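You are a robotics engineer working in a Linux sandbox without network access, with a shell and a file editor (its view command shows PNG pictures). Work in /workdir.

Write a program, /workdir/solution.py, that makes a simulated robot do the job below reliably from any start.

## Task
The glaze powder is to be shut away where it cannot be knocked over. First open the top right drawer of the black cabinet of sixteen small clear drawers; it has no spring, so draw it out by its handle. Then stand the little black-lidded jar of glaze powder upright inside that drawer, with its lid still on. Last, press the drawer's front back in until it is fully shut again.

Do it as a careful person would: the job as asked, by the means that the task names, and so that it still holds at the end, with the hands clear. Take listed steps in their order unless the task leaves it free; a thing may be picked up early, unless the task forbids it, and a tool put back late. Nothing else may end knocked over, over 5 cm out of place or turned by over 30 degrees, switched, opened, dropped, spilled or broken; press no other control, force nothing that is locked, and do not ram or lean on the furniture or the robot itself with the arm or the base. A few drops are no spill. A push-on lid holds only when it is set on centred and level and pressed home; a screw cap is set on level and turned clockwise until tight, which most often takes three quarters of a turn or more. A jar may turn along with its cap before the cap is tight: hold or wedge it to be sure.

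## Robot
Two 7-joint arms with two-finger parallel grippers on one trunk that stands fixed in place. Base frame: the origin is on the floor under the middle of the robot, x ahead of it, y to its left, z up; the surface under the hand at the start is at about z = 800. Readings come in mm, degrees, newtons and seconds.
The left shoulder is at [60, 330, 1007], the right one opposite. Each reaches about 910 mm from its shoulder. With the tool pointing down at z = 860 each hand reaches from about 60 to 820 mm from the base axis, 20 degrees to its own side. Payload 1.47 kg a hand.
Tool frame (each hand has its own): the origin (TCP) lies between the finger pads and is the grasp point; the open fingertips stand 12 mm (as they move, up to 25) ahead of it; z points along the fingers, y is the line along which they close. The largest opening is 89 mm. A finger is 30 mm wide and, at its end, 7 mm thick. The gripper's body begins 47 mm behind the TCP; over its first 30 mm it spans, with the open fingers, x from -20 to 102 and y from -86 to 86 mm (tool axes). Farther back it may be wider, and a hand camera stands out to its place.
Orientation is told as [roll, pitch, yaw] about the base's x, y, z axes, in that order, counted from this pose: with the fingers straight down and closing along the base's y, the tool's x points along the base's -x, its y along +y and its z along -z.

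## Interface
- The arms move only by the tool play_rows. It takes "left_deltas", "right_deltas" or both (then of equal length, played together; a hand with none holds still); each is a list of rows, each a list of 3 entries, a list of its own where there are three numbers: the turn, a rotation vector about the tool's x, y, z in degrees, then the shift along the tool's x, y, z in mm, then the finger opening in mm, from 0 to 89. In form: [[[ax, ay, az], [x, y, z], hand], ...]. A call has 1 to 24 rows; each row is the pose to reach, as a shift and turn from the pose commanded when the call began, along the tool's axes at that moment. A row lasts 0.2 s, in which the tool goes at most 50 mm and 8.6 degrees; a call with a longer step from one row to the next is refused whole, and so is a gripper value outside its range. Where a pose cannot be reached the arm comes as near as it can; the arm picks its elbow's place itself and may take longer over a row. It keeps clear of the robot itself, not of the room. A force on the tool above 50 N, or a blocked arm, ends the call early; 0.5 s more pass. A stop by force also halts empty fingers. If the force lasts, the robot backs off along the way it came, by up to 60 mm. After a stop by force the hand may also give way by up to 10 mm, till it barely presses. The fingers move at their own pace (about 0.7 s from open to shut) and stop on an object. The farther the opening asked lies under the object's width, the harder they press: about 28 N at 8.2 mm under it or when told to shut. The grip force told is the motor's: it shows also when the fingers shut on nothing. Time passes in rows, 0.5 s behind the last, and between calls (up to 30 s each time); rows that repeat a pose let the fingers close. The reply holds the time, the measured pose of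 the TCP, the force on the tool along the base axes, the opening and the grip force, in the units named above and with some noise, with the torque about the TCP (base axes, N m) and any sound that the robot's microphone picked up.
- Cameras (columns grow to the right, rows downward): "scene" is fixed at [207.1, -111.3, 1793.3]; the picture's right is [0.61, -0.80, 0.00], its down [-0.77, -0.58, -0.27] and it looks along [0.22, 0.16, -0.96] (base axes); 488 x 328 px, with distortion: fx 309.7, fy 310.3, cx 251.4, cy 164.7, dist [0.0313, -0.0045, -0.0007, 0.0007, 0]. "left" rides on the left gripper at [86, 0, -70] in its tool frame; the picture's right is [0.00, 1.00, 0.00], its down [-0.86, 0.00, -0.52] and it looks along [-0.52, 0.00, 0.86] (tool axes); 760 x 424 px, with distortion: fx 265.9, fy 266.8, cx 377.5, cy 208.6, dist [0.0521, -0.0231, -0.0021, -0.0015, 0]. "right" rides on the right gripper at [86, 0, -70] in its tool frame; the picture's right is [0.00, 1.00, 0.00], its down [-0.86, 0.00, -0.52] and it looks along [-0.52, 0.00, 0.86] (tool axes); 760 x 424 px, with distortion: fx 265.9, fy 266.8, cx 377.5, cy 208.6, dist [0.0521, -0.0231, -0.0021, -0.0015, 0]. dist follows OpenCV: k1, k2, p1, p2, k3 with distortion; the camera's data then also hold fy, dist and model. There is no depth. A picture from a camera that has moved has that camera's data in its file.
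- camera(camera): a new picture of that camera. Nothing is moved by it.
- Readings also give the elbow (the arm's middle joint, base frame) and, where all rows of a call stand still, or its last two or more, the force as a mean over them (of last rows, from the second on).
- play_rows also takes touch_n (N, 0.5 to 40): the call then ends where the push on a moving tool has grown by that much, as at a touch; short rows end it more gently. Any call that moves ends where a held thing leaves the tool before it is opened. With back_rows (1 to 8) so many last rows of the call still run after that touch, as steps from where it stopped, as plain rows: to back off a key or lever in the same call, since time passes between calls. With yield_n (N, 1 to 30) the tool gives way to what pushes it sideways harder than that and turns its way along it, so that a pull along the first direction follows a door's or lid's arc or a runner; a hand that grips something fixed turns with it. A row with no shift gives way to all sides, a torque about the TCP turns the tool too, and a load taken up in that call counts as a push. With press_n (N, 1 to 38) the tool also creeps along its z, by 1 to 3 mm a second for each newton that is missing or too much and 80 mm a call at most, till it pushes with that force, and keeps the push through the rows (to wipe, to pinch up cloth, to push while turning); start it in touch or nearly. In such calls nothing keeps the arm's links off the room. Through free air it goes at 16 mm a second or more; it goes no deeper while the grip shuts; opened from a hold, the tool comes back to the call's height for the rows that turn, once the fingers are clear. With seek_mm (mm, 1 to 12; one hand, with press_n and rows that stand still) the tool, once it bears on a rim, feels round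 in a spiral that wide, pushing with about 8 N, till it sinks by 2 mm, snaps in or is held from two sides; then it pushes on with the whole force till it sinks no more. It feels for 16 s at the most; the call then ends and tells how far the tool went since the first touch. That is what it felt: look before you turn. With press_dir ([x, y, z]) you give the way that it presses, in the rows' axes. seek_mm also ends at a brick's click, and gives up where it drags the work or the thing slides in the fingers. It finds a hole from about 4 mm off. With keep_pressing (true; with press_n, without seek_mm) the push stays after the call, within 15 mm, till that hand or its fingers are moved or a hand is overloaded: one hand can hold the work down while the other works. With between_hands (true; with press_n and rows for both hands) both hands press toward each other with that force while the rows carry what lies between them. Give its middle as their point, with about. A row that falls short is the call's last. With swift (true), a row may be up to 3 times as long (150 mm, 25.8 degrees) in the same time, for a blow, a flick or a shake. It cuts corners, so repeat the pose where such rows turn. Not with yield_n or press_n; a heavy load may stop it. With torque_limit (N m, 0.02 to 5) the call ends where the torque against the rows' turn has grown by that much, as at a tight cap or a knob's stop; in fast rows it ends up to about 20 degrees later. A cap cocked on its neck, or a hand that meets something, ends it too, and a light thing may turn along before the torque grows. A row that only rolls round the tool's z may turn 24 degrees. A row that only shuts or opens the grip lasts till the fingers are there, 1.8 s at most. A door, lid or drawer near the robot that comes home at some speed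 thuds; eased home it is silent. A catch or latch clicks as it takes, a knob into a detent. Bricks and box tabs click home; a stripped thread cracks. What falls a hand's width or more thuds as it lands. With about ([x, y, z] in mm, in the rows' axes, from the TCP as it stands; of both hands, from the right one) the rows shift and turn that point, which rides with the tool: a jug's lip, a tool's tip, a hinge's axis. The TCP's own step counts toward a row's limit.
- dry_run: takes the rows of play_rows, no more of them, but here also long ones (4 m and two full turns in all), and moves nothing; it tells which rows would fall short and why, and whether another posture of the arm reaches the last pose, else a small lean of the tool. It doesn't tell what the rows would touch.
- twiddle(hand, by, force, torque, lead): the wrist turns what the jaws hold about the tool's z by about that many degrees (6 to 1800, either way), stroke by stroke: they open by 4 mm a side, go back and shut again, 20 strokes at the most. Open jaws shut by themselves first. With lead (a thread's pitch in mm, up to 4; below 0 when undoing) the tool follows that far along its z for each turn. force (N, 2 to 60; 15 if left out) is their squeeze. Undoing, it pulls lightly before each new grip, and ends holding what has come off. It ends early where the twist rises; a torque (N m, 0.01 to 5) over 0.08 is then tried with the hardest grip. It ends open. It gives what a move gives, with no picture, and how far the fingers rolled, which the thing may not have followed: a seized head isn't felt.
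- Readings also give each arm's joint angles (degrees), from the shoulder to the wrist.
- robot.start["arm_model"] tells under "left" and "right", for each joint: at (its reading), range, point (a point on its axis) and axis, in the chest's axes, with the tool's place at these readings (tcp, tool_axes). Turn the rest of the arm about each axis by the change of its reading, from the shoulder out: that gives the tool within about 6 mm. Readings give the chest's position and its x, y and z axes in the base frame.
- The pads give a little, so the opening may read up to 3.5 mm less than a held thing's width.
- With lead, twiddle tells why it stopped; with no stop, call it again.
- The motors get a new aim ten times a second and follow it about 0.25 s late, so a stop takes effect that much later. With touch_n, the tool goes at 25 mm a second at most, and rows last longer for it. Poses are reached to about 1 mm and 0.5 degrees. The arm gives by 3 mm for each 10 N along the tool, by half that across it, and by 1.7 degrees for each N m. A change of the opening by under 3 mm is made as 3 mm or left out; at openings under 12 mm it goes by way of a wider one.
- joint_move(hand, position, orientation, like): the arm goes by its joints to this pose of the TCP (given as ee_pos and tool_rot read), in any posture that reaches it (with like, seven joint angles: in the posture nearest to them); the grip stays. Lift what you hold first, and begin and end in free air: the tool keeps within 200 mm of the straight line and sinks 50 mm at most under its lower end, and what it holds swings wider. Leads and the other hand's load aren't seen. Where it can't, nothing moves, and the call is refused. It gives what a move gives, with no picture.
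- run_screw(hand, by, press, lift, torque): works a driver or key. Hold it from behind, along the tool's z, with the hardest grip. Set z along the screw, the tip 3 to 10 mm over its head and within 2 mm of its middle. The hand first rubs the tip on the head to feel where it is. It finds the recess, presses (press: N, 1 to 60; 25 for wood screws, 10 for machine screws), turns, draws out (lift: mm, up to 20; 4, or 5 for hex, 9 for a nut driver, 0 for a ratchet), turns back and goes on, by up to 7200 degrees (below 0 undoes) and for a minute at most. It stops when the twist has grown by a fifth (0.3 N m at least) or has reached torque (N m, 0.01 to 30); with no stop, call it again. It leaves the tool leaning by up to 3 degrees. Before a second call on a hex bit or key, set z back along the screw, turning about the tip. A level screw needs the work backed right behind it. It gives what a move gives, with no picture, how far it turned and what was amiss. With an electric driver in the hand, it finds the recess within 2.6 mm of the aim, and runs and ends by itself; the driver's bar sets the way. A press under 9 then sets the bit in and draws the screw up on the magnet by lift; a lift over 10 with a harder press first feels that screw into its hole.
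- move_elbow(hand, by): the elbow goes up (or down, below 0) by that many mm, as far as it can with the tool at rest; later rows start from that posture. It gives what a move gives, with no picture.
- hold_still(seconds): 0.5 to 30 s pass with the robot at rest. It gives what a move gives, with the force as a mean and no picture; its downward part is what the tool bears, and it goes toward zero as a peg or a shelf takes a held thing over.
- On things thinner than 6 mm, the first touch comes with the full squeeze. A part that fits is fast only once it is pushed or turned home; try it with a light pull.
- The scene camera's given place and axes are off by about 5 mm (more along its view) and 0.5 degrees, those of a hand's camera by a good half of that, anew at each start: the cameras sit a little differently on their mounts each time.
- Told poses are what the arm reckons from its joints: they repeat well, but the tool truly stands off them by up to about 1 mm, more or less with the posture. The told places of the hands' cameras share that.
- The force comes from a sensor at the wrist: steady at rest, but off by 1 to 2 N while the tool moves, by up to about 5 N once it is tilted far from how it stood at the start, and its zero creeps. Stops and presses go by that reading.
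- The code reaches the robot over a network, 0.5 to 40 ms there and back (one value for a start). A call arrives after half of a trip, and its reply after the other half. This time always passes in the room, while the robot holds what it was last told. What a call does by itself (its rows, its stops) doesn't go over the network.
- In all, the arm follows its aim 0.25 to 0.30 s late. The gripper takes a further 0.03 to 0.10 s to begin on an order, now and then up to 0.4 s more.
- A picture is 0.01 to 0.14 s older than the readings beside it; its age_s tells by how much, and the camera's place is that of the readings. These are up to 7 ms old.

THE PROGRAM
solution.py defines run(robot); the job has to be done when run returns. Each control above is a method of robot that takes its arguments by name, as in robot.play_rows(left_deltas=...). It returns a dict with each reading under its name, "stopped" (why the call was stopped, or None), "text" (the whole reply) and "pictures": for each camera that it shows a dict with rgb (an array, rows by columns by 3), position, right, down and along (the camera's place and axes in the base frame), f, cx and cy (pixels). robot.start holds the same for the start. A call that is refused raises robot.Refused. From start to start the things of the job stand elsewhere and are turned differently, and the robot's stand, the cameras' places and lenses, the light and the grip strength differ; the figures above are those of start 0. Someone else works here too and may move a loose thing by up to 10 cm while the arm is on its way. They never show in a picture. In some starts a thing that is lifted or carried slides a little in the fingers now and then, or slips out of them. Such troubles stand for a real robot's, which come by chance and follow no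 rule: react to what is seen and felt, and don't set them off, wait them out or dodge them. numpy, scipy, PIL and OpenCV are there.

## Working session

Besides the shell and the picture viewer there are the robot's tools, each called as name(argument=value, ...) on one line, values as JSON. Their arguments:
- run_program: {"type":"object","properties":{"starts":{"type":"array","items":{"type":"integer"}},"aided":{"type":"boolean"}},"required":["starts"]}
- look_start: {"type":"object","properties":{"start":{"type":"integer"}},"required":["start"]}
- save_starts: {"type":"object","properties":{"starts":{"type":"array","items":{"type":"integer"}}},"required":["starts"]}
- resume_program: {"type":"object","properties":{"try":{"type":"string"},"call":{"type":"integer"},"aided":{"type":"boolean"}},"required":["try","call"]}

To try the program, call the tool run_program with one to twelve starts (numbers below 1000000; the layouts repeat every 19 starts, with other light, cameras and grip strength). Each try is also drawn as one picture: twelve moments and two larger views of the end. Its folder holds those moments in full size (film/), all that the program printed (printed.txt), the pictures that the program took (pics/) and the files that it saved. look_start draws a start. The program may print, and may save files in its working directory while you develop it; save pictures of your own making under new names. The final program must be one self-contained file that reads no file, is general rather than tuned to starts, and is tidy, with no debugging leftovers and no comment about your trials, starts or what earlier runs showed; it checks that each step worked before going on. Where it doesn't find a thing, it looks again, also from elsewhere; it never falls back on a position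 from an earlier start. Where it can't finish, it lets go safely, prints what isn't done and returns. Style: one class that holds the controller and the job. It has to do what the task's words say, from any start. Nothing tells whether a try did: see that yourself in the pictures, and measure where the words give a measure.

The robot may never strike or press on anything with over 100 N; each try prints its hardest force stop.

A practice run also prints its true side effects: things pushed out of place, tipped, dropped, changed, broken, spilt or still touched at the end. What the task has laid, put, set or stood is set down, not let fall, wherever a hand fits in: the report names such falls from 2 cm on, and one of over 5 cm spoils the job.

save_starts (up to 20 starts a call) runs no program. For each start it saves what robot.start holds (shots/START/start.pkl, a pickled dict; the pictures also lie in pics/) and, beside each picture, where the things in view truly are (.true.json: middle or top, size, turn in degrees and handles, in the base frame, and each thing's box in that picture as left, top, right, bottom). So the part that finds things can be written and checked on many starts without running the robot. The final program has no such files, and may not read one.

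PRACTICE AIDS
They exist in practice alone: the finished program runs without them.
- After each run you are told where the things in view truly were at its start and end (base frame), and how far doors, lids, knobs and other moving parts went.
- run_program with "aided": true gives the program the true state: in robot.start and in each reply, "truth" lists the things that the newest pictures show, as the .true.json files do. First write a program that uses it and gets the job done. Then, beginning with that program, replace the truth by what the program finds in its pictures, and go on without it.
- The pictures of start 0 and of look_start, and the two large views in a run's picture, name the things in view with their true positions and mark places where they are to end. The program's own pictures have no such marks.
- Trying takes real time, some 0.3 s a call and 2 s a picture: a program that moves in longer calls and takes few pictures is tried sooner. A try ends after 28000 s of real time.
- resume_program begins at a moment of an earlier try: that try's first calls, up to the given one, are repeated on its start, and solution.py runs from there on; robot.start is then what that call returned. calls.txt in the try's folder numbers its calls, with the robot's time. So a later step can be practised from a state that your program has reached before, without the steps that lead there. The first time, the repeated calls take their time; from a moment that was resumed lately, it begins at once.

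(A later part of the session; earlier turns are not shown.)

View /tmp/m_left_0.png

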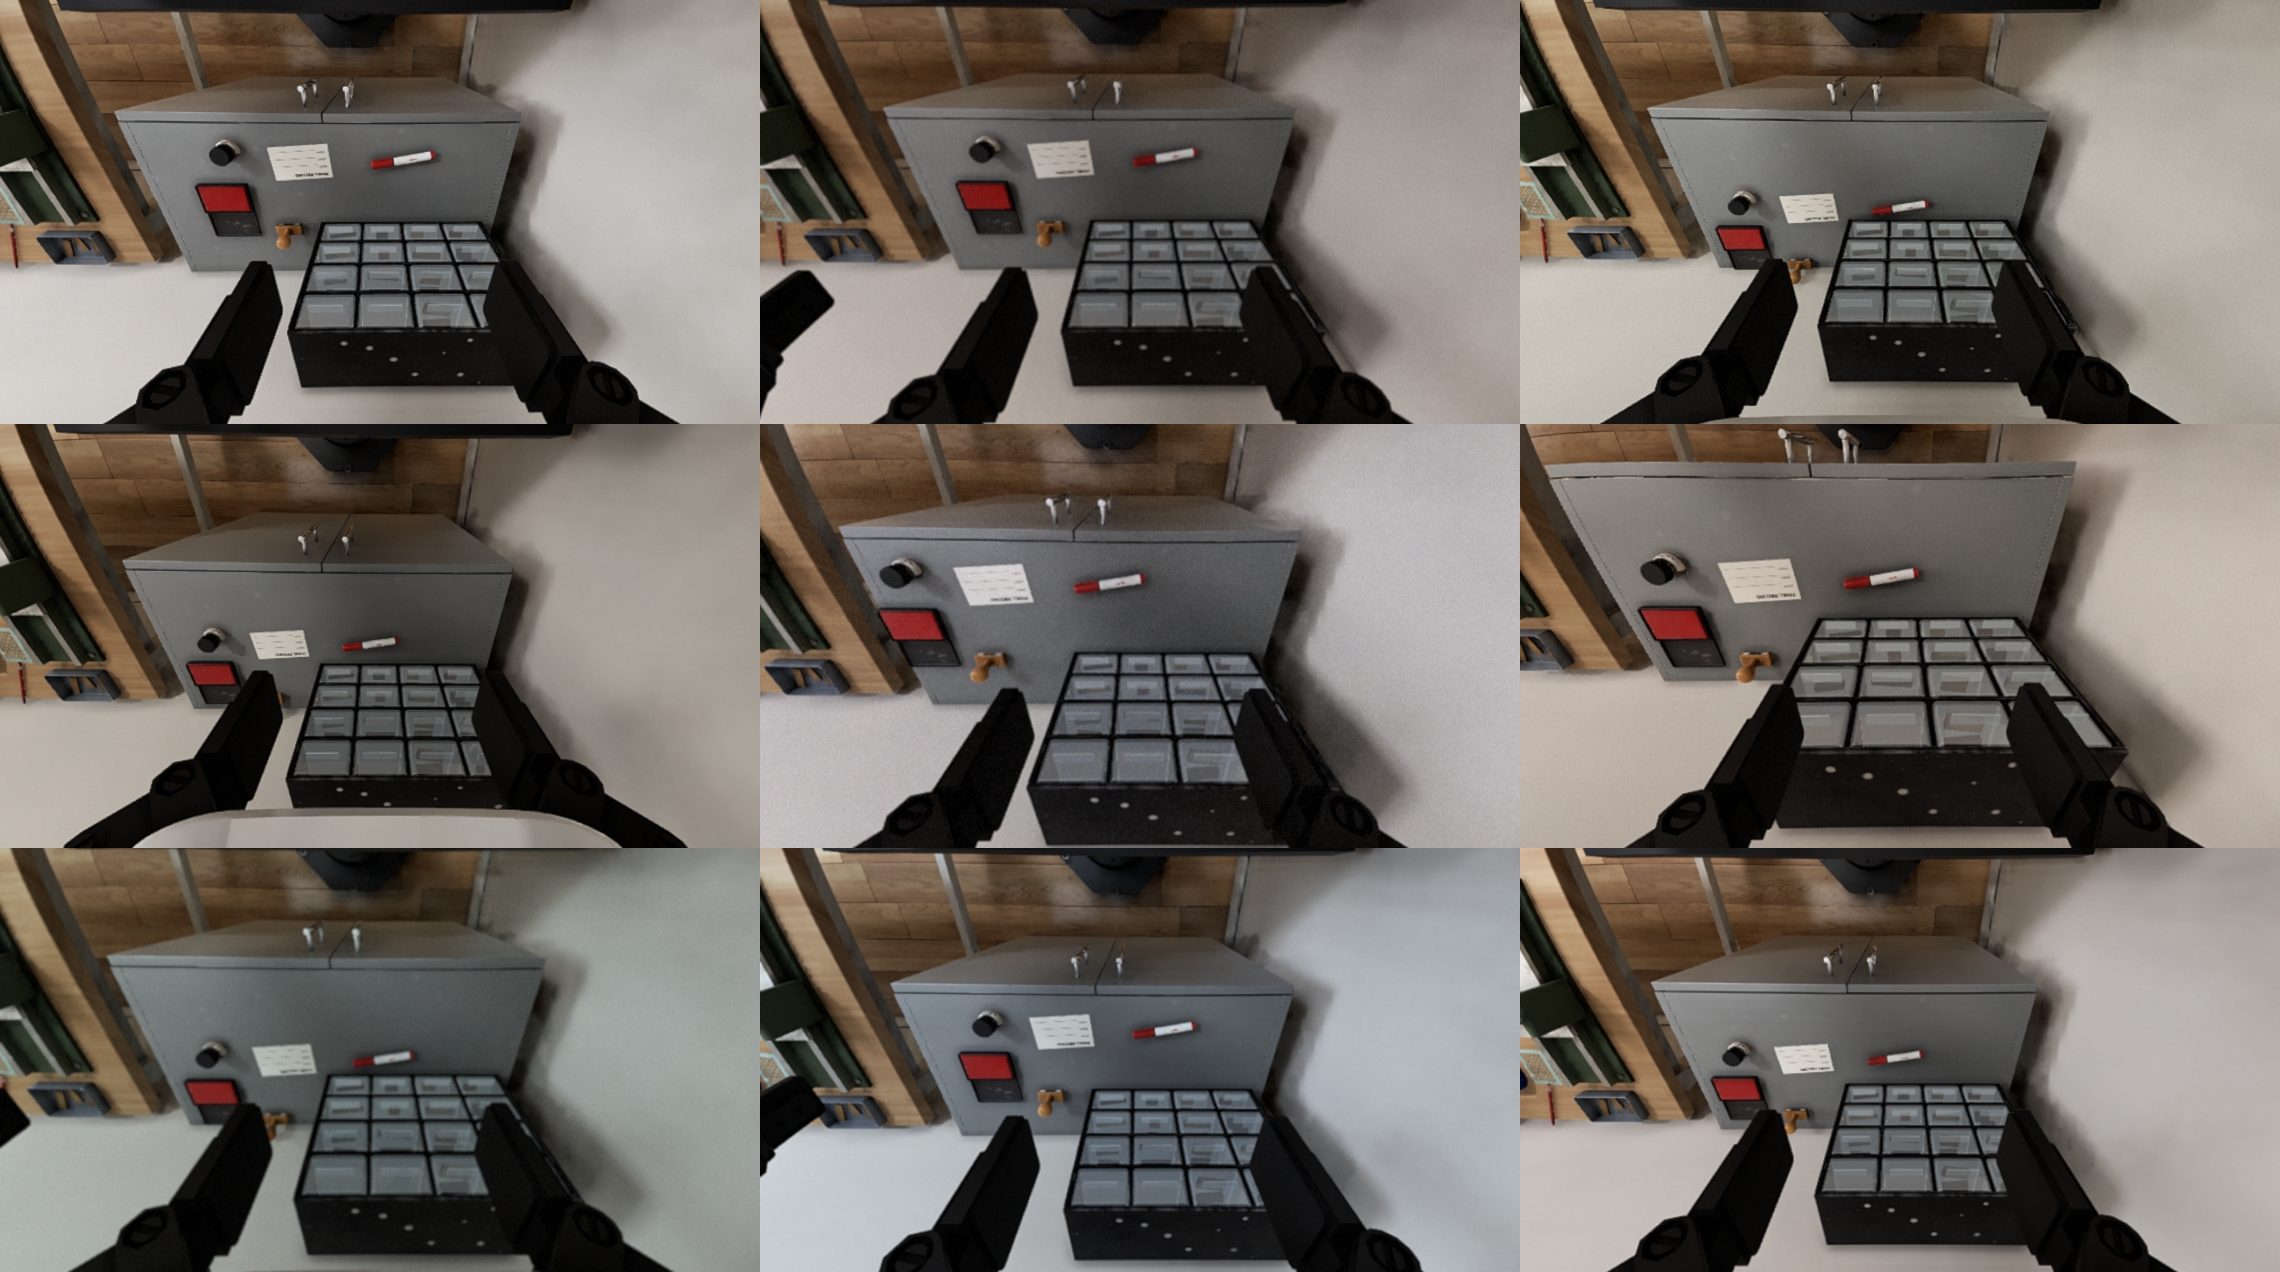

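View /tmp/m_right_9.png

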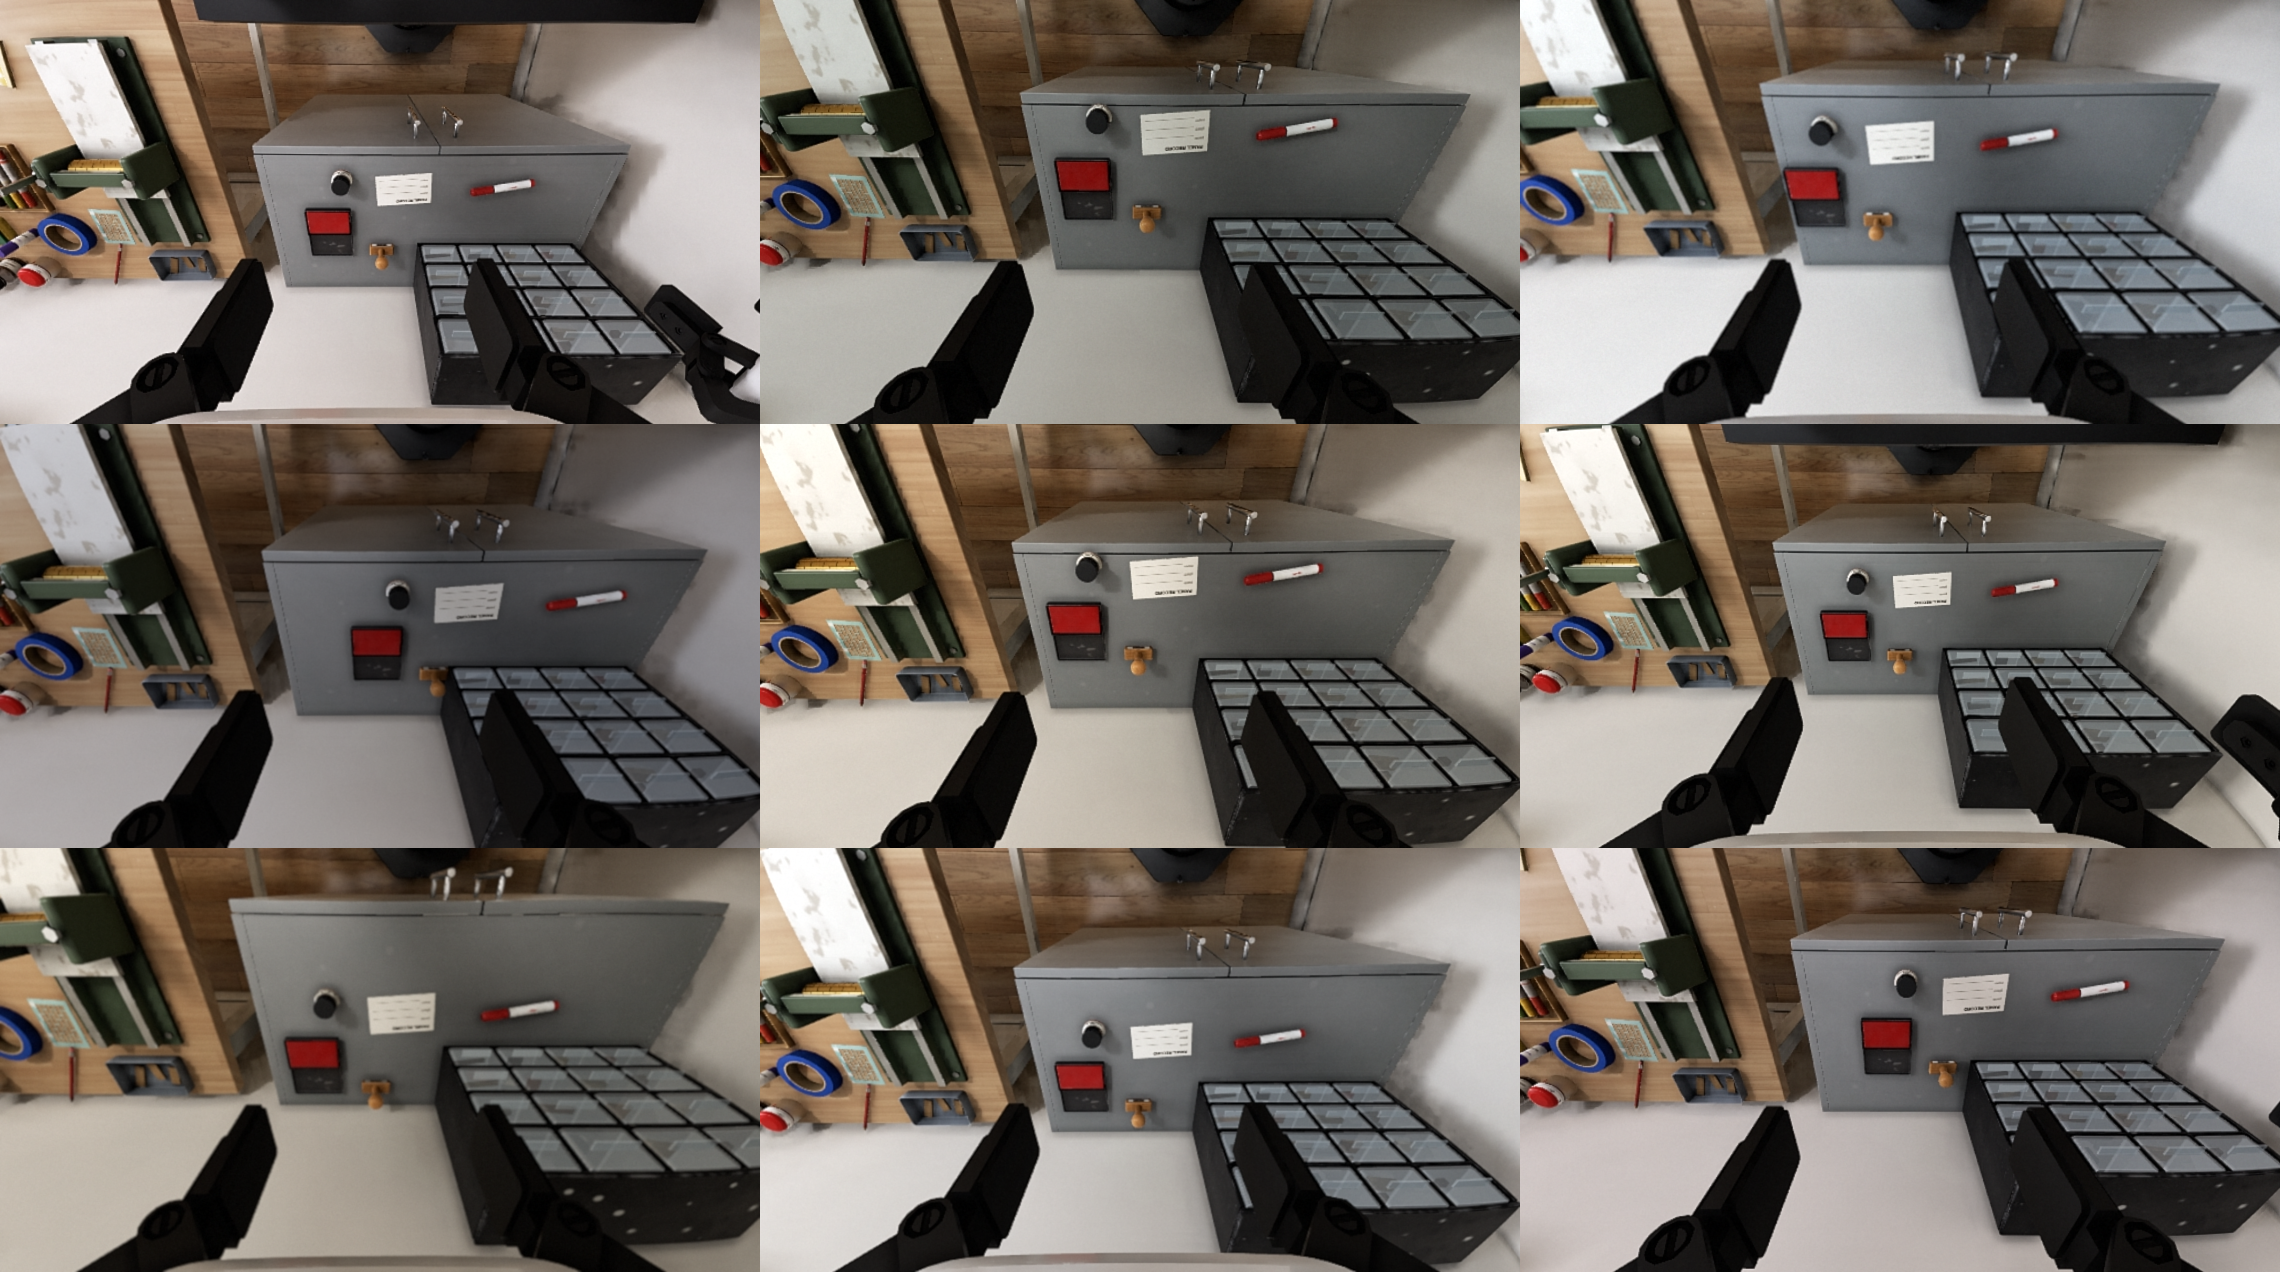

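View /tmp/m_scene_0.png

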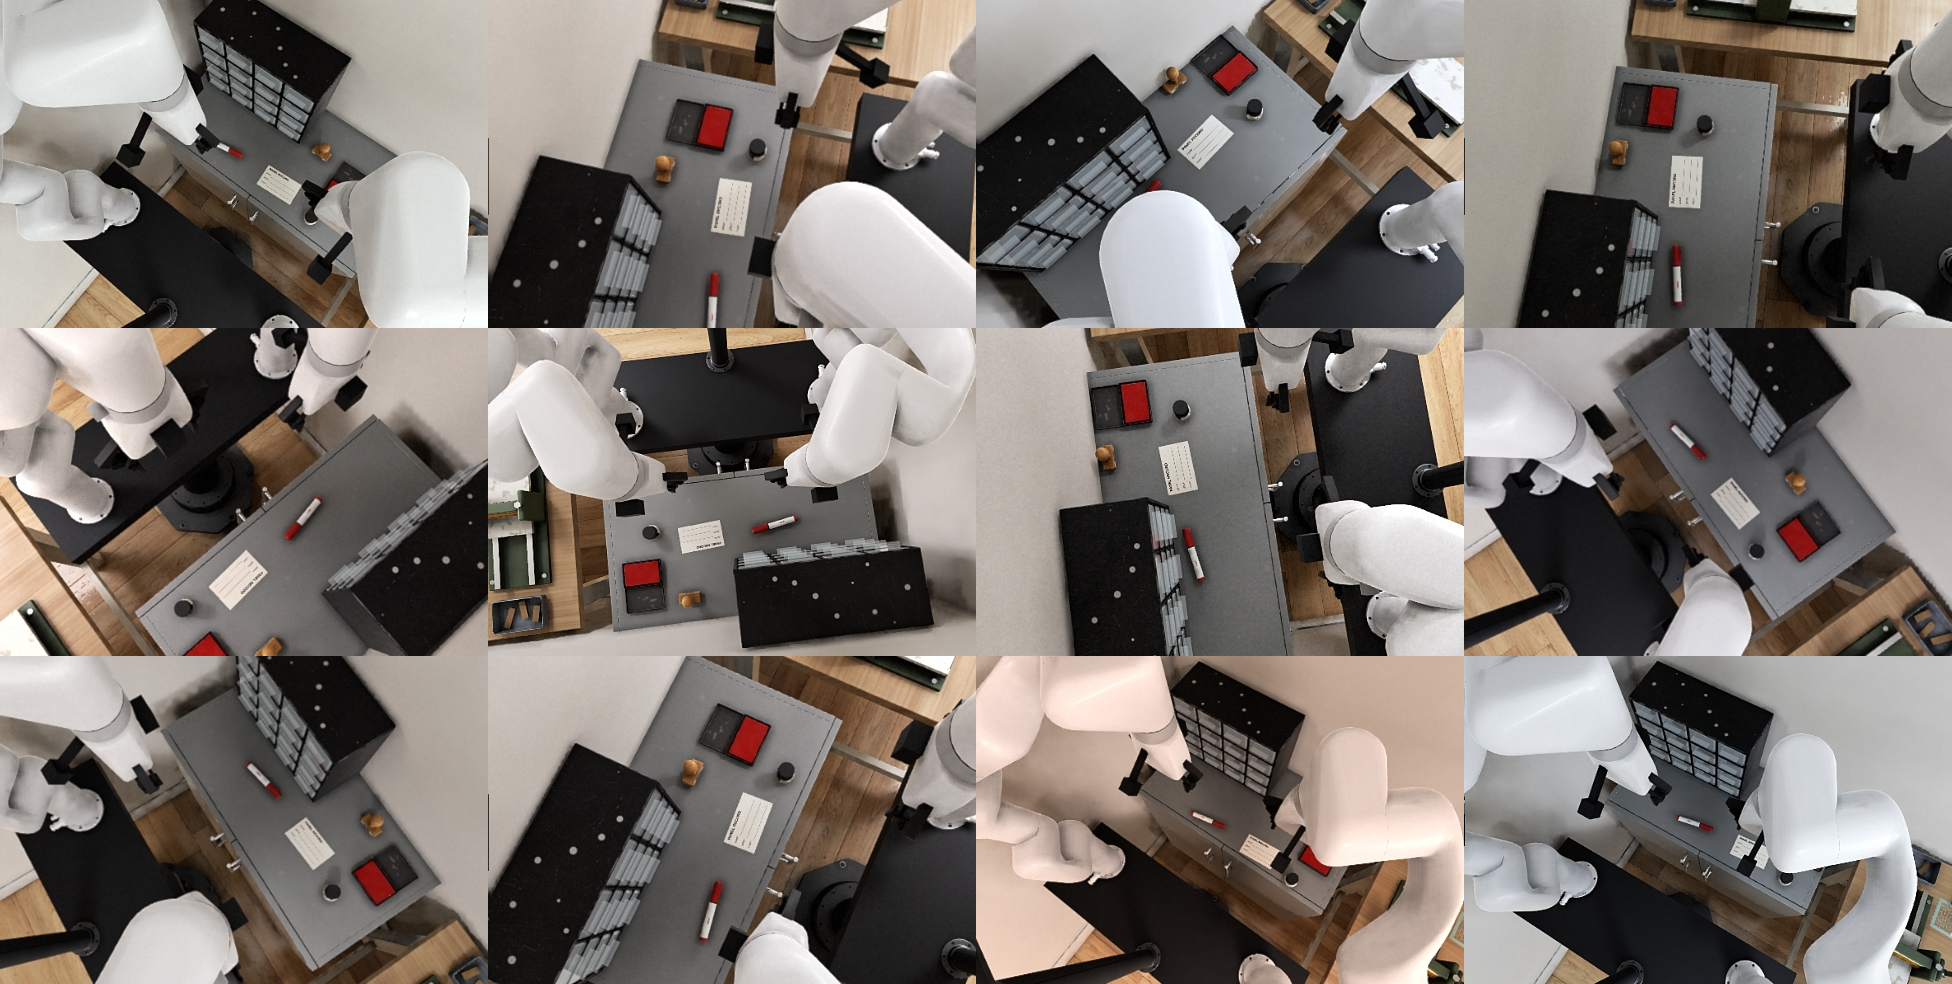

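```bash
cd /workdir; python3 -c "
from PIL import Image
a=Image.open('shots/5/pics/000_left.png').crop((250,180,620,340)).rotate(180).resize((1480,640),Image.LANCZOS)
b=Image.open('shots/13/pics/000_right.png').crop((420,220,760,400)).rotate(180).resize((1360,720),Image.LANCZOS)
M=Image.new('RGB',(1480,1360)); M.paste(a,(0,0)); M.paste(b,(0,640)); M.save('/tmp/z.png')
"
```

```text
(no output)
```

View /tmp/z.png

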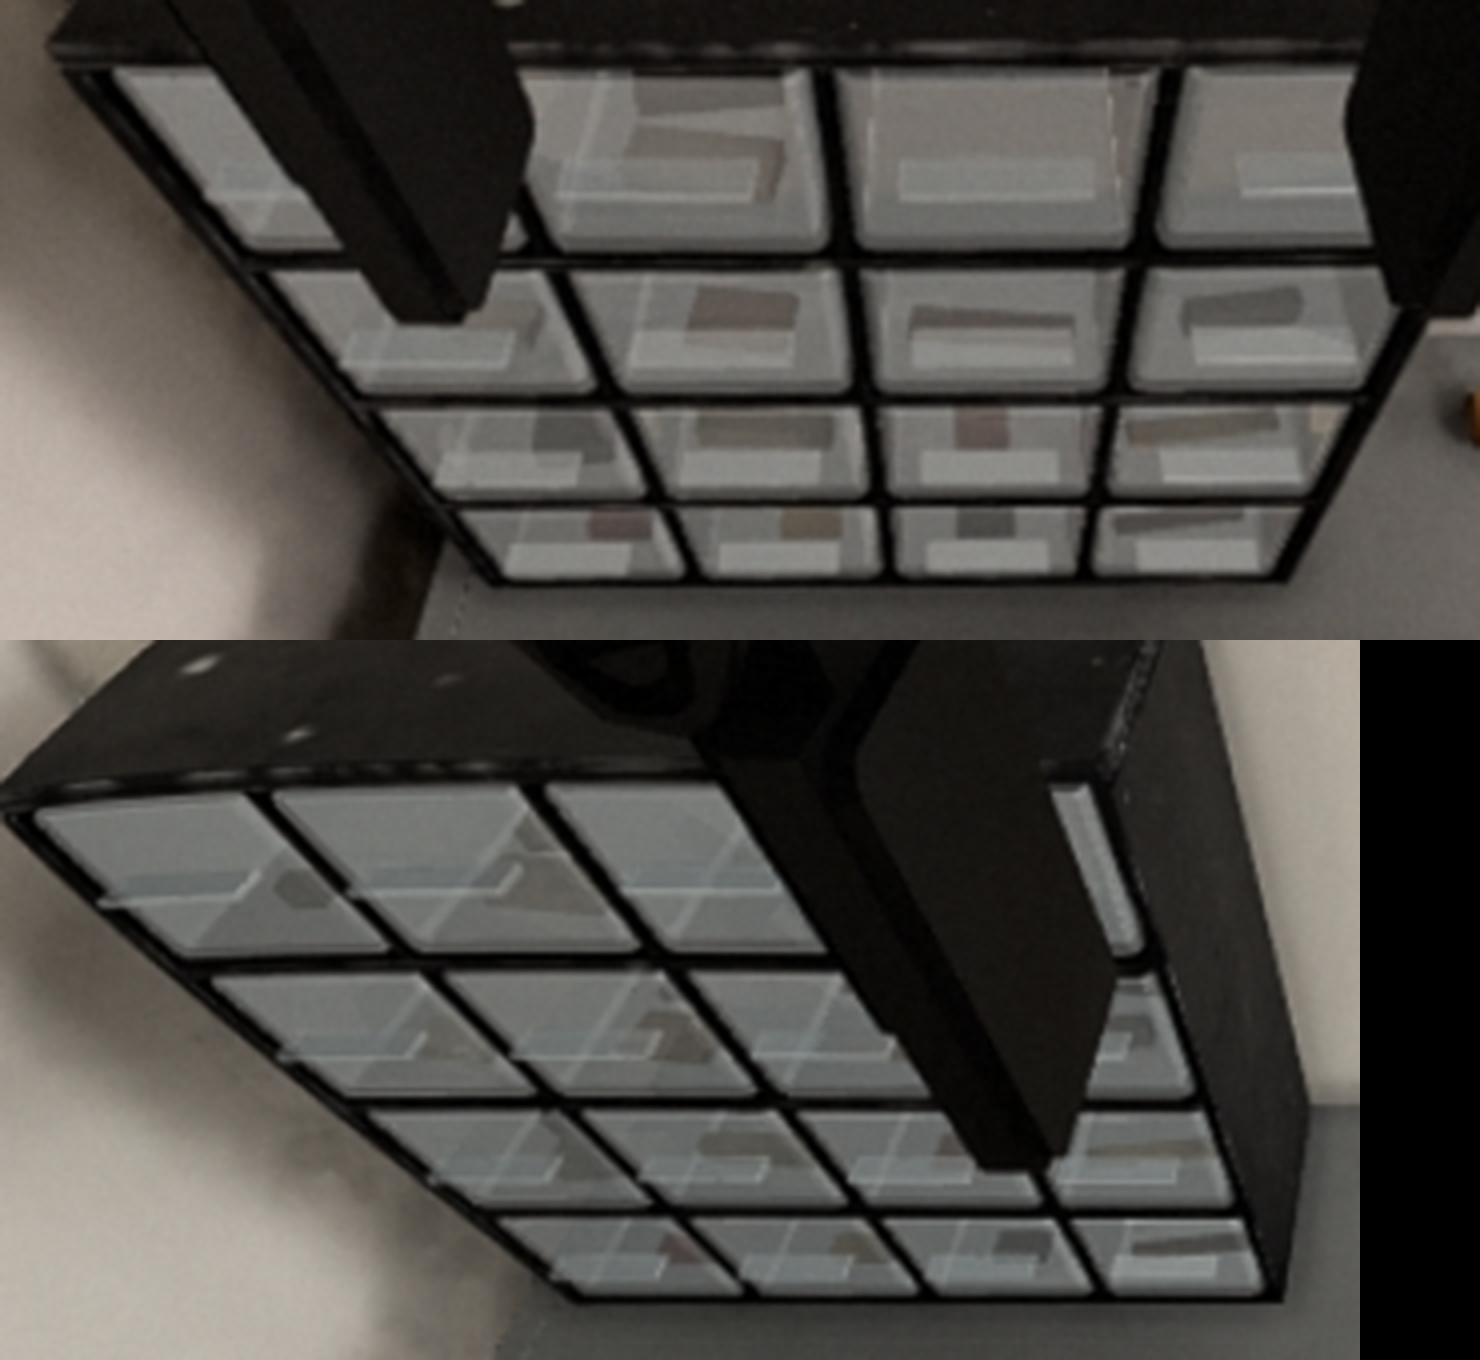

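```bash
mkdir -p /workdir/dev; cd /workdir; cat > dev/base.py <<'EOF'
import numpy as np, cv2, pickle
from scipy.spatial.transform import Rotation as Rot
R0=np.diag([-1.,1.,-1.])
def rpy(r,p,y): return Rot.from_euler('xyz',[r,p,y],degrees=True).as_matrix()@R0
class B:
    def __init__(s,robot):
        s.r=robot; s.last=robot.start; s.n=0; s.log=[]
        s.w={h:robot.start[h+'_width'] for h in('left','right')}
    def pose(s,h): return np.array(s.last[h+'_ee_pos']),rpy(*s.last[h+'_tool_rot'])
    def show(s,h,tag=''):
        l=s.last
        print(tag,'t',l['time'],h,l[h+'_ee_pos'],l[h+'_tool_rot'],'F',l[h+'_force'],'M',l[h+'_moment'],'w',l[h+'_width'],'g',l[h+'_grasp_force'],'q',l[h+'_joint angles'],'stop',l['stopped'])
    def move(s,h,p=None,R=None,w=None,step=40,ang=7,hold=0,tag='',**kw):
        p0,Ra=s.pose(h)
        p=p0 if p is None else np.array(p,float); R=Ra if R is None else R
        if w is not None: s.w[h]=w
        d=Ra.T@(p-p0); rv=Rot.from_matrix(Ra.T@R).as_rotvec(degrees=True)
        n=max(1,int(np.ceil(max(np.linalg.norm(d)/step,np.linalg.norm(rv)/ang))))
        if n+hold>24:
            f=20/n
            s.move(h,p0+f*(p-p0),Ra@Rot.from_rotvec(rv*f,degrees=True).as_matrix(),w,step*1.001,ang*1.001,0,tag,**kw)
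            if s.last['stopped']: return s.last
            return s.move(h,p,R,w,step,ang,hold,tag,**kw)
        rows=[[list(map(float,rv*min(1,k/n))),list(map(float,d*min(1,k/n))),float(s.w[h])] for k in range(1,n+hold+1)]
        s.last=s.r.play_rows(**{h+'_deltas':rows},**kw)
        s.show(h,tag)
        return s.last
    def snap(s,c,name):
        rep=s.r.camera(camera=c)
        pickle.dump({k:v for k,v in rep.items()},open(f'{name}.pkl','wb'))
        return rep
EOF
cat dev/base.py > solution.py; cat >> solution.py <<'EOF'
def run(robot):
    b=B(robot)
    T={t['name']:t for t in robot.start['truth']}
    H=np.array(T['top right parts cabinet drawer']['handles'][0])
    r=b.move('left',H+[-220,140,100],rpy(0,-45,0))
    print(r.keys(), r['pictures'].keys()); print(r['text'])
    r=b.snap('left','a'); print(r.keys()); print(r['text'])
    b.move('left',H+[-100,0,40],rpy(0,-59,0)); b.snap('left','b')
    b.move('left',H+[-45,0,45],rpy(0,-59,0)); b.snap('left','c')
    b.move('left',H+[-45,0,0],rpy(0,-45,0)); b.snap('left','d')
    b.move('left',H+[-45,0,0],rpy(0,-15,0)); b.snap('left','e')
    b.move('left',H+[-45,0,0],rpy(0,-80,0)); b.snap('left','f')
    b.move('left',H+[-200,200,100],rpy(0,-45,0))
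    b.move('right',H+[-120,-150,40],rpy(0,-59,45)); b.snap('right','g')
    b.move('right',H+[-45,-75,38],rpy(0,-59,60)); b.snap('right','h')
    J=np.array(T['glaze powder jar']['centre'])
    b.move('right',H+[-200,-200,40],rpy(0,-20,0))
    b.move('right',J+[0,0,120],rpy(0,0,0)); b.snap('right','i')
    b.move('right',J+[0,0,60],rpy(0,0,0)); b.snap('right','j')
EOF
```

```text
(no output)
```

run_program(starts=[0], aided=true)

```text
start 0: the program ran to its end; ended at 22 s after 22 calls; force stops 0; side effects: none; picture: runs/002_start0/film.png
truly, at the start (base frame, mm): top right parts cabinet drawer middle [659.0, 24.0, 1048.0], slid to 0.0 (shut 0.0, open 125.0); glaze powder jar middle [400.0, -196.0, 824.0], turned -90.0 degrees; lid middle [400.0, -196.0, 845.0], turned -90.0 degrees; model door step middle [617.0, 216.0, 1035.0], turned -99.0 degrees; top third parts cabinet drawer middle [659.0, 121.0, 1048.0], slid to 0.0 (shut 0.0, open 125.0); top second parts cabinet drawer middle [659.0, 218.0, 1048.0], slid to 0.0 (shut 0.0, open 125.0)
truly, at the end (base frame, mm): top right parts cabinet drawer middle [659.0, 24.0, 1048.0], slid to 0.0 (shut 0.0, open 125.0); glaze powder jar middle [400.0, -196.0, 824.0], turned -90.0 degrees; lid middle [400.0, -196.0, 845.0], turned -90.0 degrees; ink pad middle [550.0, -236.0, 808.0], turned -90.0 degrees; record board middle [430.0, -56.0, 801.0], turned -86.0 degrees; model door step middle [617.0, 216.0, 1035.0], turned -99.0 degrees; top third parts cabinet drawer middle [659.0, 121.0, 1048.0], slid to 0.0 (shut 0.0, open 125.0); model plank middle [614.0, 121.0, 959.0], turned -95.0 degrees; rubber stamp middle [600.0, -106.0, 839.0], turned -90.0 degrees; top second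 parts cabinet drawer middle [659.0, 218.0, 1048.0], slid to 0.0 (shut 0.0, open 125.0); model kerbstone middle [617.0, 24.0, 964.0], turned -82.0 degrees; cork tile middle [618.0, 218.0, 960.0], turned -97.0 degrees; second third parts cabinet drawer middle [659.0, 121.0, 975.0], slid to 0.0 (shut 0.0, open 125.0); model plank middle [659.0, 124.0, 959.0], turned -90.0 degrees; second right parts cabinet drawer middle [659.0, 24.0, 975.0], slid to 0.0 (shut 0.0, open 125.0); model cobble middle [616.0, 315.0, 1036.0], turned -86.0 degrees
truly, parts that move: top right parts cabinet drawer slides from 0 (shut) to 125 (open) mm: 0 at the start, 0 to 0 on the way, 0 at the end; top third parts cabinet drawer slides from 0 (shut) to 125 (open) mm: 0 at the start, 0 to 0 on the way, 0 at the end; top second parts cabinet drawer slides from 0 (shut) to 125 (open) mm: 0 at the start, 0 to 0 on the way, 0 at the end; second third parts cabinet drawer slides from 0 (shut) to 125 (open) mm: 0 at the start, 0 to 0 on the way, 0 at the end; top left parts cabinet drawer slides from 0 (shut) to 125 (open) mm: 0 at the start, 0 to 0 on the way, 0 at the end; second second parts cabinet drawer slides from 0 (shut) to 125 (open) mm: 0 at the start, 0 to 0 on the way, 0 at the end; second right parts cabinet drawer slides from 0 (shut) to 125 (open) mm: 0 at the start, 0 to 0 on the way, 0 at the end; third right parts cabinet drawer slides from 0 (shut) to 125 (open) mm: 0 at the start, 0 to 0 on the way, 0 at the end
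0]
left joints allow a turn about the tool's z of: [40.0, -360.0]
the left forearm leant on something, up to 40 N
chest position: [0.1, -0.3, 1007.0]
chest axes: [[1.0, 0.0001, 0.0], [-0.0001, 1.0, 0.0004], [0.0, -0.0004, 1.0]]
stops so far: 1
stopped in row 4 (left hand): the arm was blocked (forearm on something outside); the commanded pose is now the measured one
dict_keys(['stopped', 'text', 'taken', 'truth', 'pictures'])
taken
 t 2.3 left [329.5, 119.1, 1232.0] [0.5, -17.5, -0.4] F [-0.2, 1.0, -0.3] M [-0.15, -0.03, -0.04] w 88.8 g 0.1 q [38.3, -29.5, 5.5, 104.4, -9.5, 92.3, -138.3] stop stopped in row 2 (left hand): the arm was blocked; the commanded pose is now the measured one
 t 4.3 left [530.3, 25.1, 1109.3] [0.2, -59.0, -0.1] F [0.5, 2.0, -0.4] M [-0.19, -0.03, -0.29] w 88.8 g 0.0 q [20.5, -10.6, 19.3, 124.3, -66.2, 34.2, -91.9] stop None
 t 5.5 left [532.0, 24.6, 1062.4] [-0.4, -45.3, 0.4] F [0.8, 2.0, -0.4] M [-0.23, 0.03, -0.22] w 88.8 g 0.1 q [22.5, -5.8, 16.4, 122.2, -47.2, 35.3, -107.7] stop None
 t 7.2 left [531.2, 24.1, 1063.1] [0.0, -14.6, -0.2] F [0.3, 0.8, 0.0] M [-0.13, 0.05, -0.03] w 88.8 g 0.0 q [22.9, 6.7, 14.2, 97.1, -11.4, 65.1, -139.5] stop None
 t 9.8 left [531.0, 23.4, 1062.4] [-0.5, -80.0, 0.6] F [0.7, 2.7, -0.7] M [-0.11, -0.1, -0.43] w 88.8 g 0.2 q [20.8, -5.6, 24.9, 132.7, -110.4, 48.1, -47.5] stop None
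 t 12.2 left [455.2, 120.4, 1111.7] [2.6, -63.3, -2.3] F [0.9, 2.1, -1.0] M [-0.18, -0.08, -0.31] w 88.8 g 0.0 q [21.2, -36.6, 12.5, 147.9, -65.6, 26.8, -95.6] stop stopped in row 5 (left hand): the arm was blocked (forearm on something outside); the commanded pose is now the measured one
 t 14.9 right [455.5, -126.4, 1102.9] [-0.3, -58.8, 45.2] F [1.0, -0.7, 0.6] M [0.03, 0.13, 0.17] w 88.8 g 0.1 q [74.2, -55.2, -52.0, 150.9, -59.3, 17.4, -160.5] stop None
 t 16.1 right [531.3, -50.1, 1101.4] [0.0, -59.2, 60.3] F [0.8, 0.0, 0.4] M [0.0, 0.06, 0.11] w 88.8 g 0.0 q [111.7, -64.5, -73.0, 129.0, -65.9, 27.1, -172.9] stop None
 t 18.9 right [375.6, -176.0, 1103.1] [-0.1, -20.1, -0.2] F [0.2, 0.1, -0.2] M [0.01, 0.03, 0.01] w 88.8 g 0.0 q [79.2, -47.1, -28.9, 131.7, -38.0, 81.1, -120.7] stop None
 t 20.5 right [399.9, -195.6, 943.5] [-0.2, 0.3, 0.2] F [0.0, 0.2, -0.2] M [-0.03, -0.01, 0.0] w 88.8 g 0.1 q [86.8, -36.2, -57.2, 137.5, -32.4, 68.1, -131.2] stop None
 t 21.5 right [399.7, -196.0, 883.8] [0.1, -0.2, 0.1] F [0.0, -0.2, -0.2] M [0.03, 0.0, 0.01] w 88.8 g 0.0 q [89.9, -32.7, -65.7, 143.7, -36.1, 56.6, -130.4] stop None
```

```bash
cd /workdir/runs/002_start0; ls . film pics; cat calls.txt | cut -c1-200; head -40 printed.txt
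```

```text
.:
a.pkl
b.pkl
c.pkl
calls.txt
d.pkl
e.pkl
f.pkl
film
film.png
g.pkl
h.pkl
i.pkl
j.pkl
pics
printed.txt
solution.py

film:
00_0s.png
01_0s.png
02_6s.png
03_6s.png
04_6s.png
05_12s.png
06_12s.png
07_19s.png
08_19s.png
09_19s.png
10_22s.png
11_22s.png

pics:
000_left.json
000_left.png
000_right.json
000_right.png
000_scene.json
000_scene.png
002_left.json
002_left.png
004_left.json
004_left.png
006_left.json
006_left.png
009_left.json
009_left.png
011_left.json
011_left.png
013_left.json
013_left.png
017_right.json
017_right.png
019_right.json
019_right.png
023_right.json
023_right.png
025_right.json
025_right.png
1 1.4 s play_rows
2 1.4 s camera
3 2.3 s play_rows
4 2.4 s camera
5 4.3 s play_rows
6 4.4 s camera
7 5.5 s play_rows
8 5.6 s camera
9 7.2 s play_rows
10 7.2 s camera
11 9.8 s play_rows
12 9.8 s camera
13 12.2 s play_rows
14 14.9 s play_rows
15 14.9 s camera
16 16.1 s play_rows
17 16.2 s camera
18 18.9 s play_rows
19 20.5 s play_rows
20 20.6 s camera
21 21.5 s play_rows
22 21.6 s camera
 t 1.4 left [321.3, 127.3, 1240.7] [0.5, -15.3, -0.3] F [0.2, 0.7, -0.1] M [-0.11, 0.01, -0.03] w 88.8 g 0.0 q [38.3, -29.1, 4.8, 101.8, -8.3, 96.1, -139.2] stop stopped in row 4 (left hand): the arm was blocked (forearm on something outside); the commanded pose is now the measured one
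dict_keys(['stopped', 'text', 'time', 'left_ee_pos', 'left_tool_rot', 'left_force', 'left_moment', 'left_width', 'left_grasp_force', 'left_joint angles', 'left_elbow', 'right_ee_pos', 'right_tool_rot', 'right_force', 'right_moment', 'right_width', 'right_grasp_force', 'right_joint angles', 'right_elbow', "left joints allow a turn about the tool's z of", 'the left forearm leant on something, up to 40 N', 'chest position', 'chest axes', 'stops so far', 'stopped in row 4 (left hand)', 'truth', 'pictures']) dict_keys([])
time: 1.4
left_ee_pos: [321.3, 127.3, 1240.7]
left_tool_rot: [0.5, -15.3, -0.3]
left_force: [0.2, 0.7, -0.1]
left_moment: [-0.11, 0.01, -0.03]
left_width: 88.8
left_grasp_force: 0.0
left_joint angles: [38.3, -29.1, 4.8, 101.8, -8.3, 96.1, -139.2]
left_elbow: [-19.0, 386.0, 1288.0]
right_ee_pos: [336.6, -200.9, 1259.1]
right_tool_rot: [0.0, 0.0, -0.1]
right_force: [0.0, 0.2, -0.3]
right_moment: [-0.04, 0.0, 0.0]
right_width: 88.8
right_grasp_force: 0.0
right_joint angles: [70.4, -25.2, -27.2, 87.0, -12.4, 115.1, -139.8]
right_elbow: [54.8, -416.0, 1292.0]
left joints allow a turn about the tool's z of: [40.0, -360.0]
the left forearm leant on something, up to 40 N
chest position: [0.1, -0.3, 1007.0]
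chest axes: [[1.0, 0.0001, 0.0], [-0.0001, 1.0, 0.0004], [0.0, -0.0004, 1.0]]
stops so far: 1
stopped in row 4 (left hand): the arm was blocked (forearm on something outside); the commanded pose is now the measured one
dict_keys(['stopped', 'text', 'taken', 'truth', 'pictures'])
taken
 t 2.3 left [329.5, 119.1, 1232.0] [0.5, -17.5, -0.4] F [-0.2, 1.0, -0.3] M [-0.15, -0.03, -0.04] w 88.8 g 0.1 q [38.3, -29.5, 5.5, 104.4, -9.5, 92.3, -138.3] stop stopped in row 2 (left hand): the arm was blocked; the commanded pose is now the measured one
 t 4.3 left [530.3, 25.1, 1109.3] [0.2, -59.0, -0.1] F [0.5, 2.0, -0.4] M [-0.19, -0.03, -0.29] w 88.8 g 0.0 q [20.5, -10.6, 19.3, 124.3, -66.2, 34.2, -91.9] stop None
 t 5.5 left [532.0, 24.6, 1062.4] [-0.4, -45.3, 0.4] F [0.8, 2.0, -0.4] M [-0.23, 0.03, -0.22] w 88.8 g 0.1 q [22.5, -5.8, 16.4, 122.2, -47.2, 35.3, -107.7] stop None
 t 7.2 left [531.2, 24.1, 1063.1] [0.0, -14.6, -0.2] F [0.3, 0.8, 0.0] M [-0.13, 0.05, -0.03] w 88.8 g 0.0 q [22.9, 6.7, 14.2, 97.1, -11.4, 65.1, -139.5] stop None
 t 9.8 left [531.0, 23.4, 1062.4] [-0.5, -80.0, 0.6] F [0.7, 2.7, -0.7] M [-0.11, -0.1, -0.43] w 88.8 g 0.2 q [20.8, -5.6, 24.9, 132.7, -110.4, 48.1, -47.5] stop None
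 t 12.2 left [455.2, 120.4, 1111.7] [2.6, -63.3, -2.3] F [0.9, 2.1, -1.0] M [-0.18, -0.08, -0.31] w 88.8 g 0.0 q [21.2, -36.6, 12.5, 147.9, -65.6, 26.8, -95.6] stop stopped in row 5 (left hand): the arm was blocked (forearm on something outside); the commanded pose is now the measured one
 t 14.9 right [455.5, -126.4, 1102.9] [-0.3, -58.8, 45.2] F [1.0, -0.7, 0.6] M [0.03, 0.13, 0.17] w 88.8 g 0.1 q [74.2, -55.2, -52.0, 150.9, -59.3, 17.4, -160.5] stop None
 t 16.1 right [531.3, -50.1, 1101.4] [0.0, -59.2, 60.3] F [0.8, 0.0, 0.4] M [0.0, 0.06, 0.11] w 88.8 g 0.0 q [111.7, -64.5, -73.0, 129.0, -65.9, 27.1, -172.9] stop None
 t 18.9 right [375.6, -176.0, 1103.1] [-0.1, -20.1, -0.2] F [0.2, 0.1, -0.2] M [0.01, 0.03, 0.01] w 88.8 g 0.0 q [79.2, -47.1, -28.9, 131.7, -38.0, 81.1, -120.7] stop None
 t 20.5 right [399.9, -195.6, 943.5] [-0.2, 0.3, 0.2] F [0.0, 0.2, -0.2] M [-0.03, -0.01, 0.0] w 88.8 g 0.1 q [86.8, -36.2, -57.2, 137.5, -32.4, 68.1, -131.2] stop None
 t 21.5 right [399.7, -196.0, 883.8] [0.1, -0.2, 0.1] F [0.0, -0.2, -0.2] M [0.03, 0.0, 0.01] w 88.8 g 0.0 q [89.9, -32.7, -65.7, 143.7, -36.1, 56.6, -130.4] stop None
```

View /workdir/runs/002_start0/film.png

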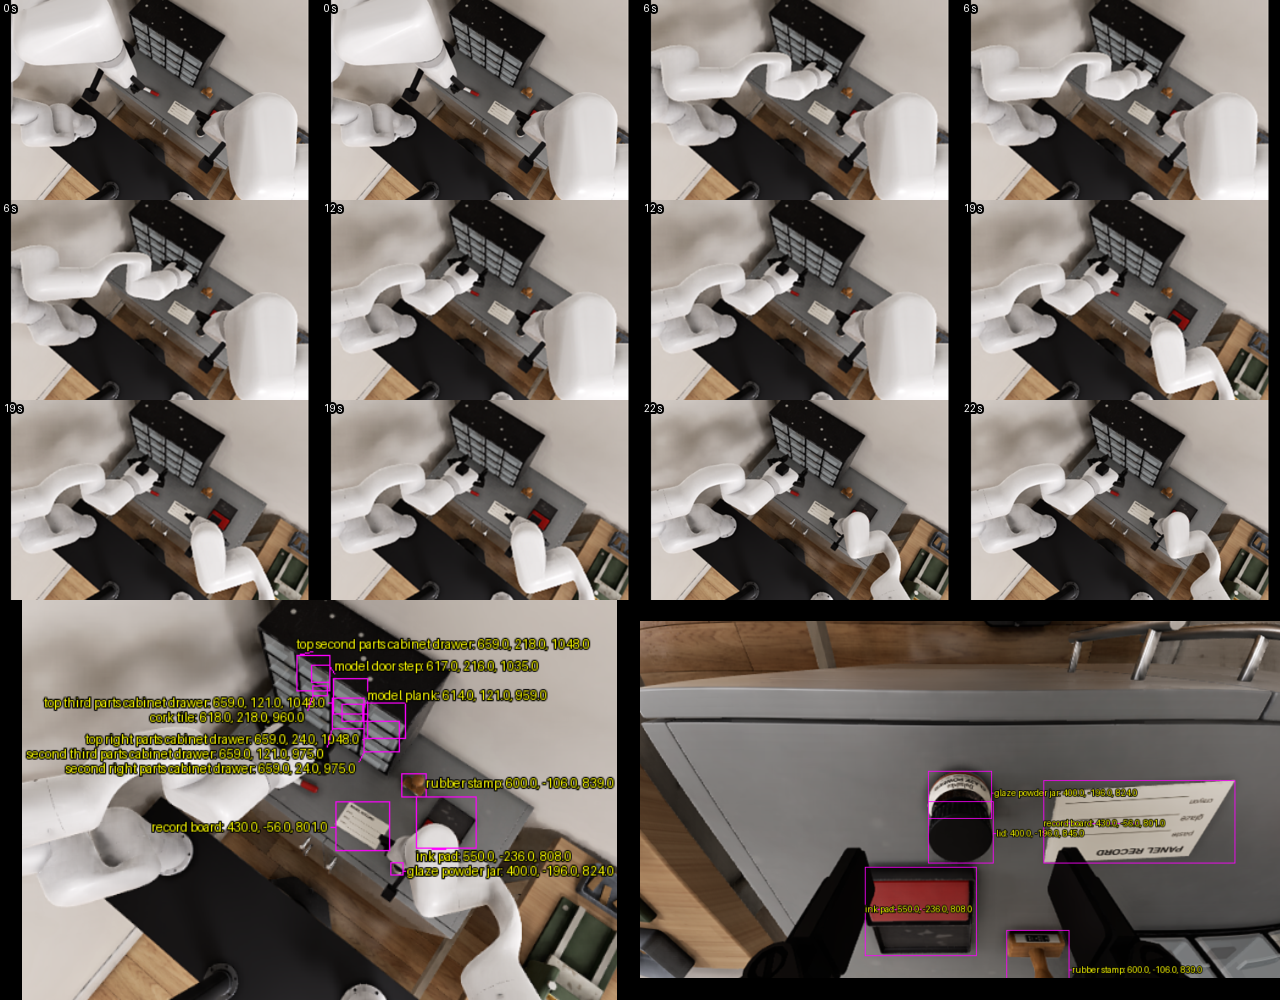

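```bash
cd /workdir/runs/002_start0; python3 -c "
from PIL import Image
fs=['006_left','009_left','011_left','013_left','017_right','019_right']
M=Image.new('RGB',(1520,424*3))
for i,f in enumerate(fs): M.paste(Image.open('pics/'+f+'.png').rotate(180),((i%2)*760,(i//2)*424))
M.save('/tmp/z.png')
"
```

```text
(no output)
```

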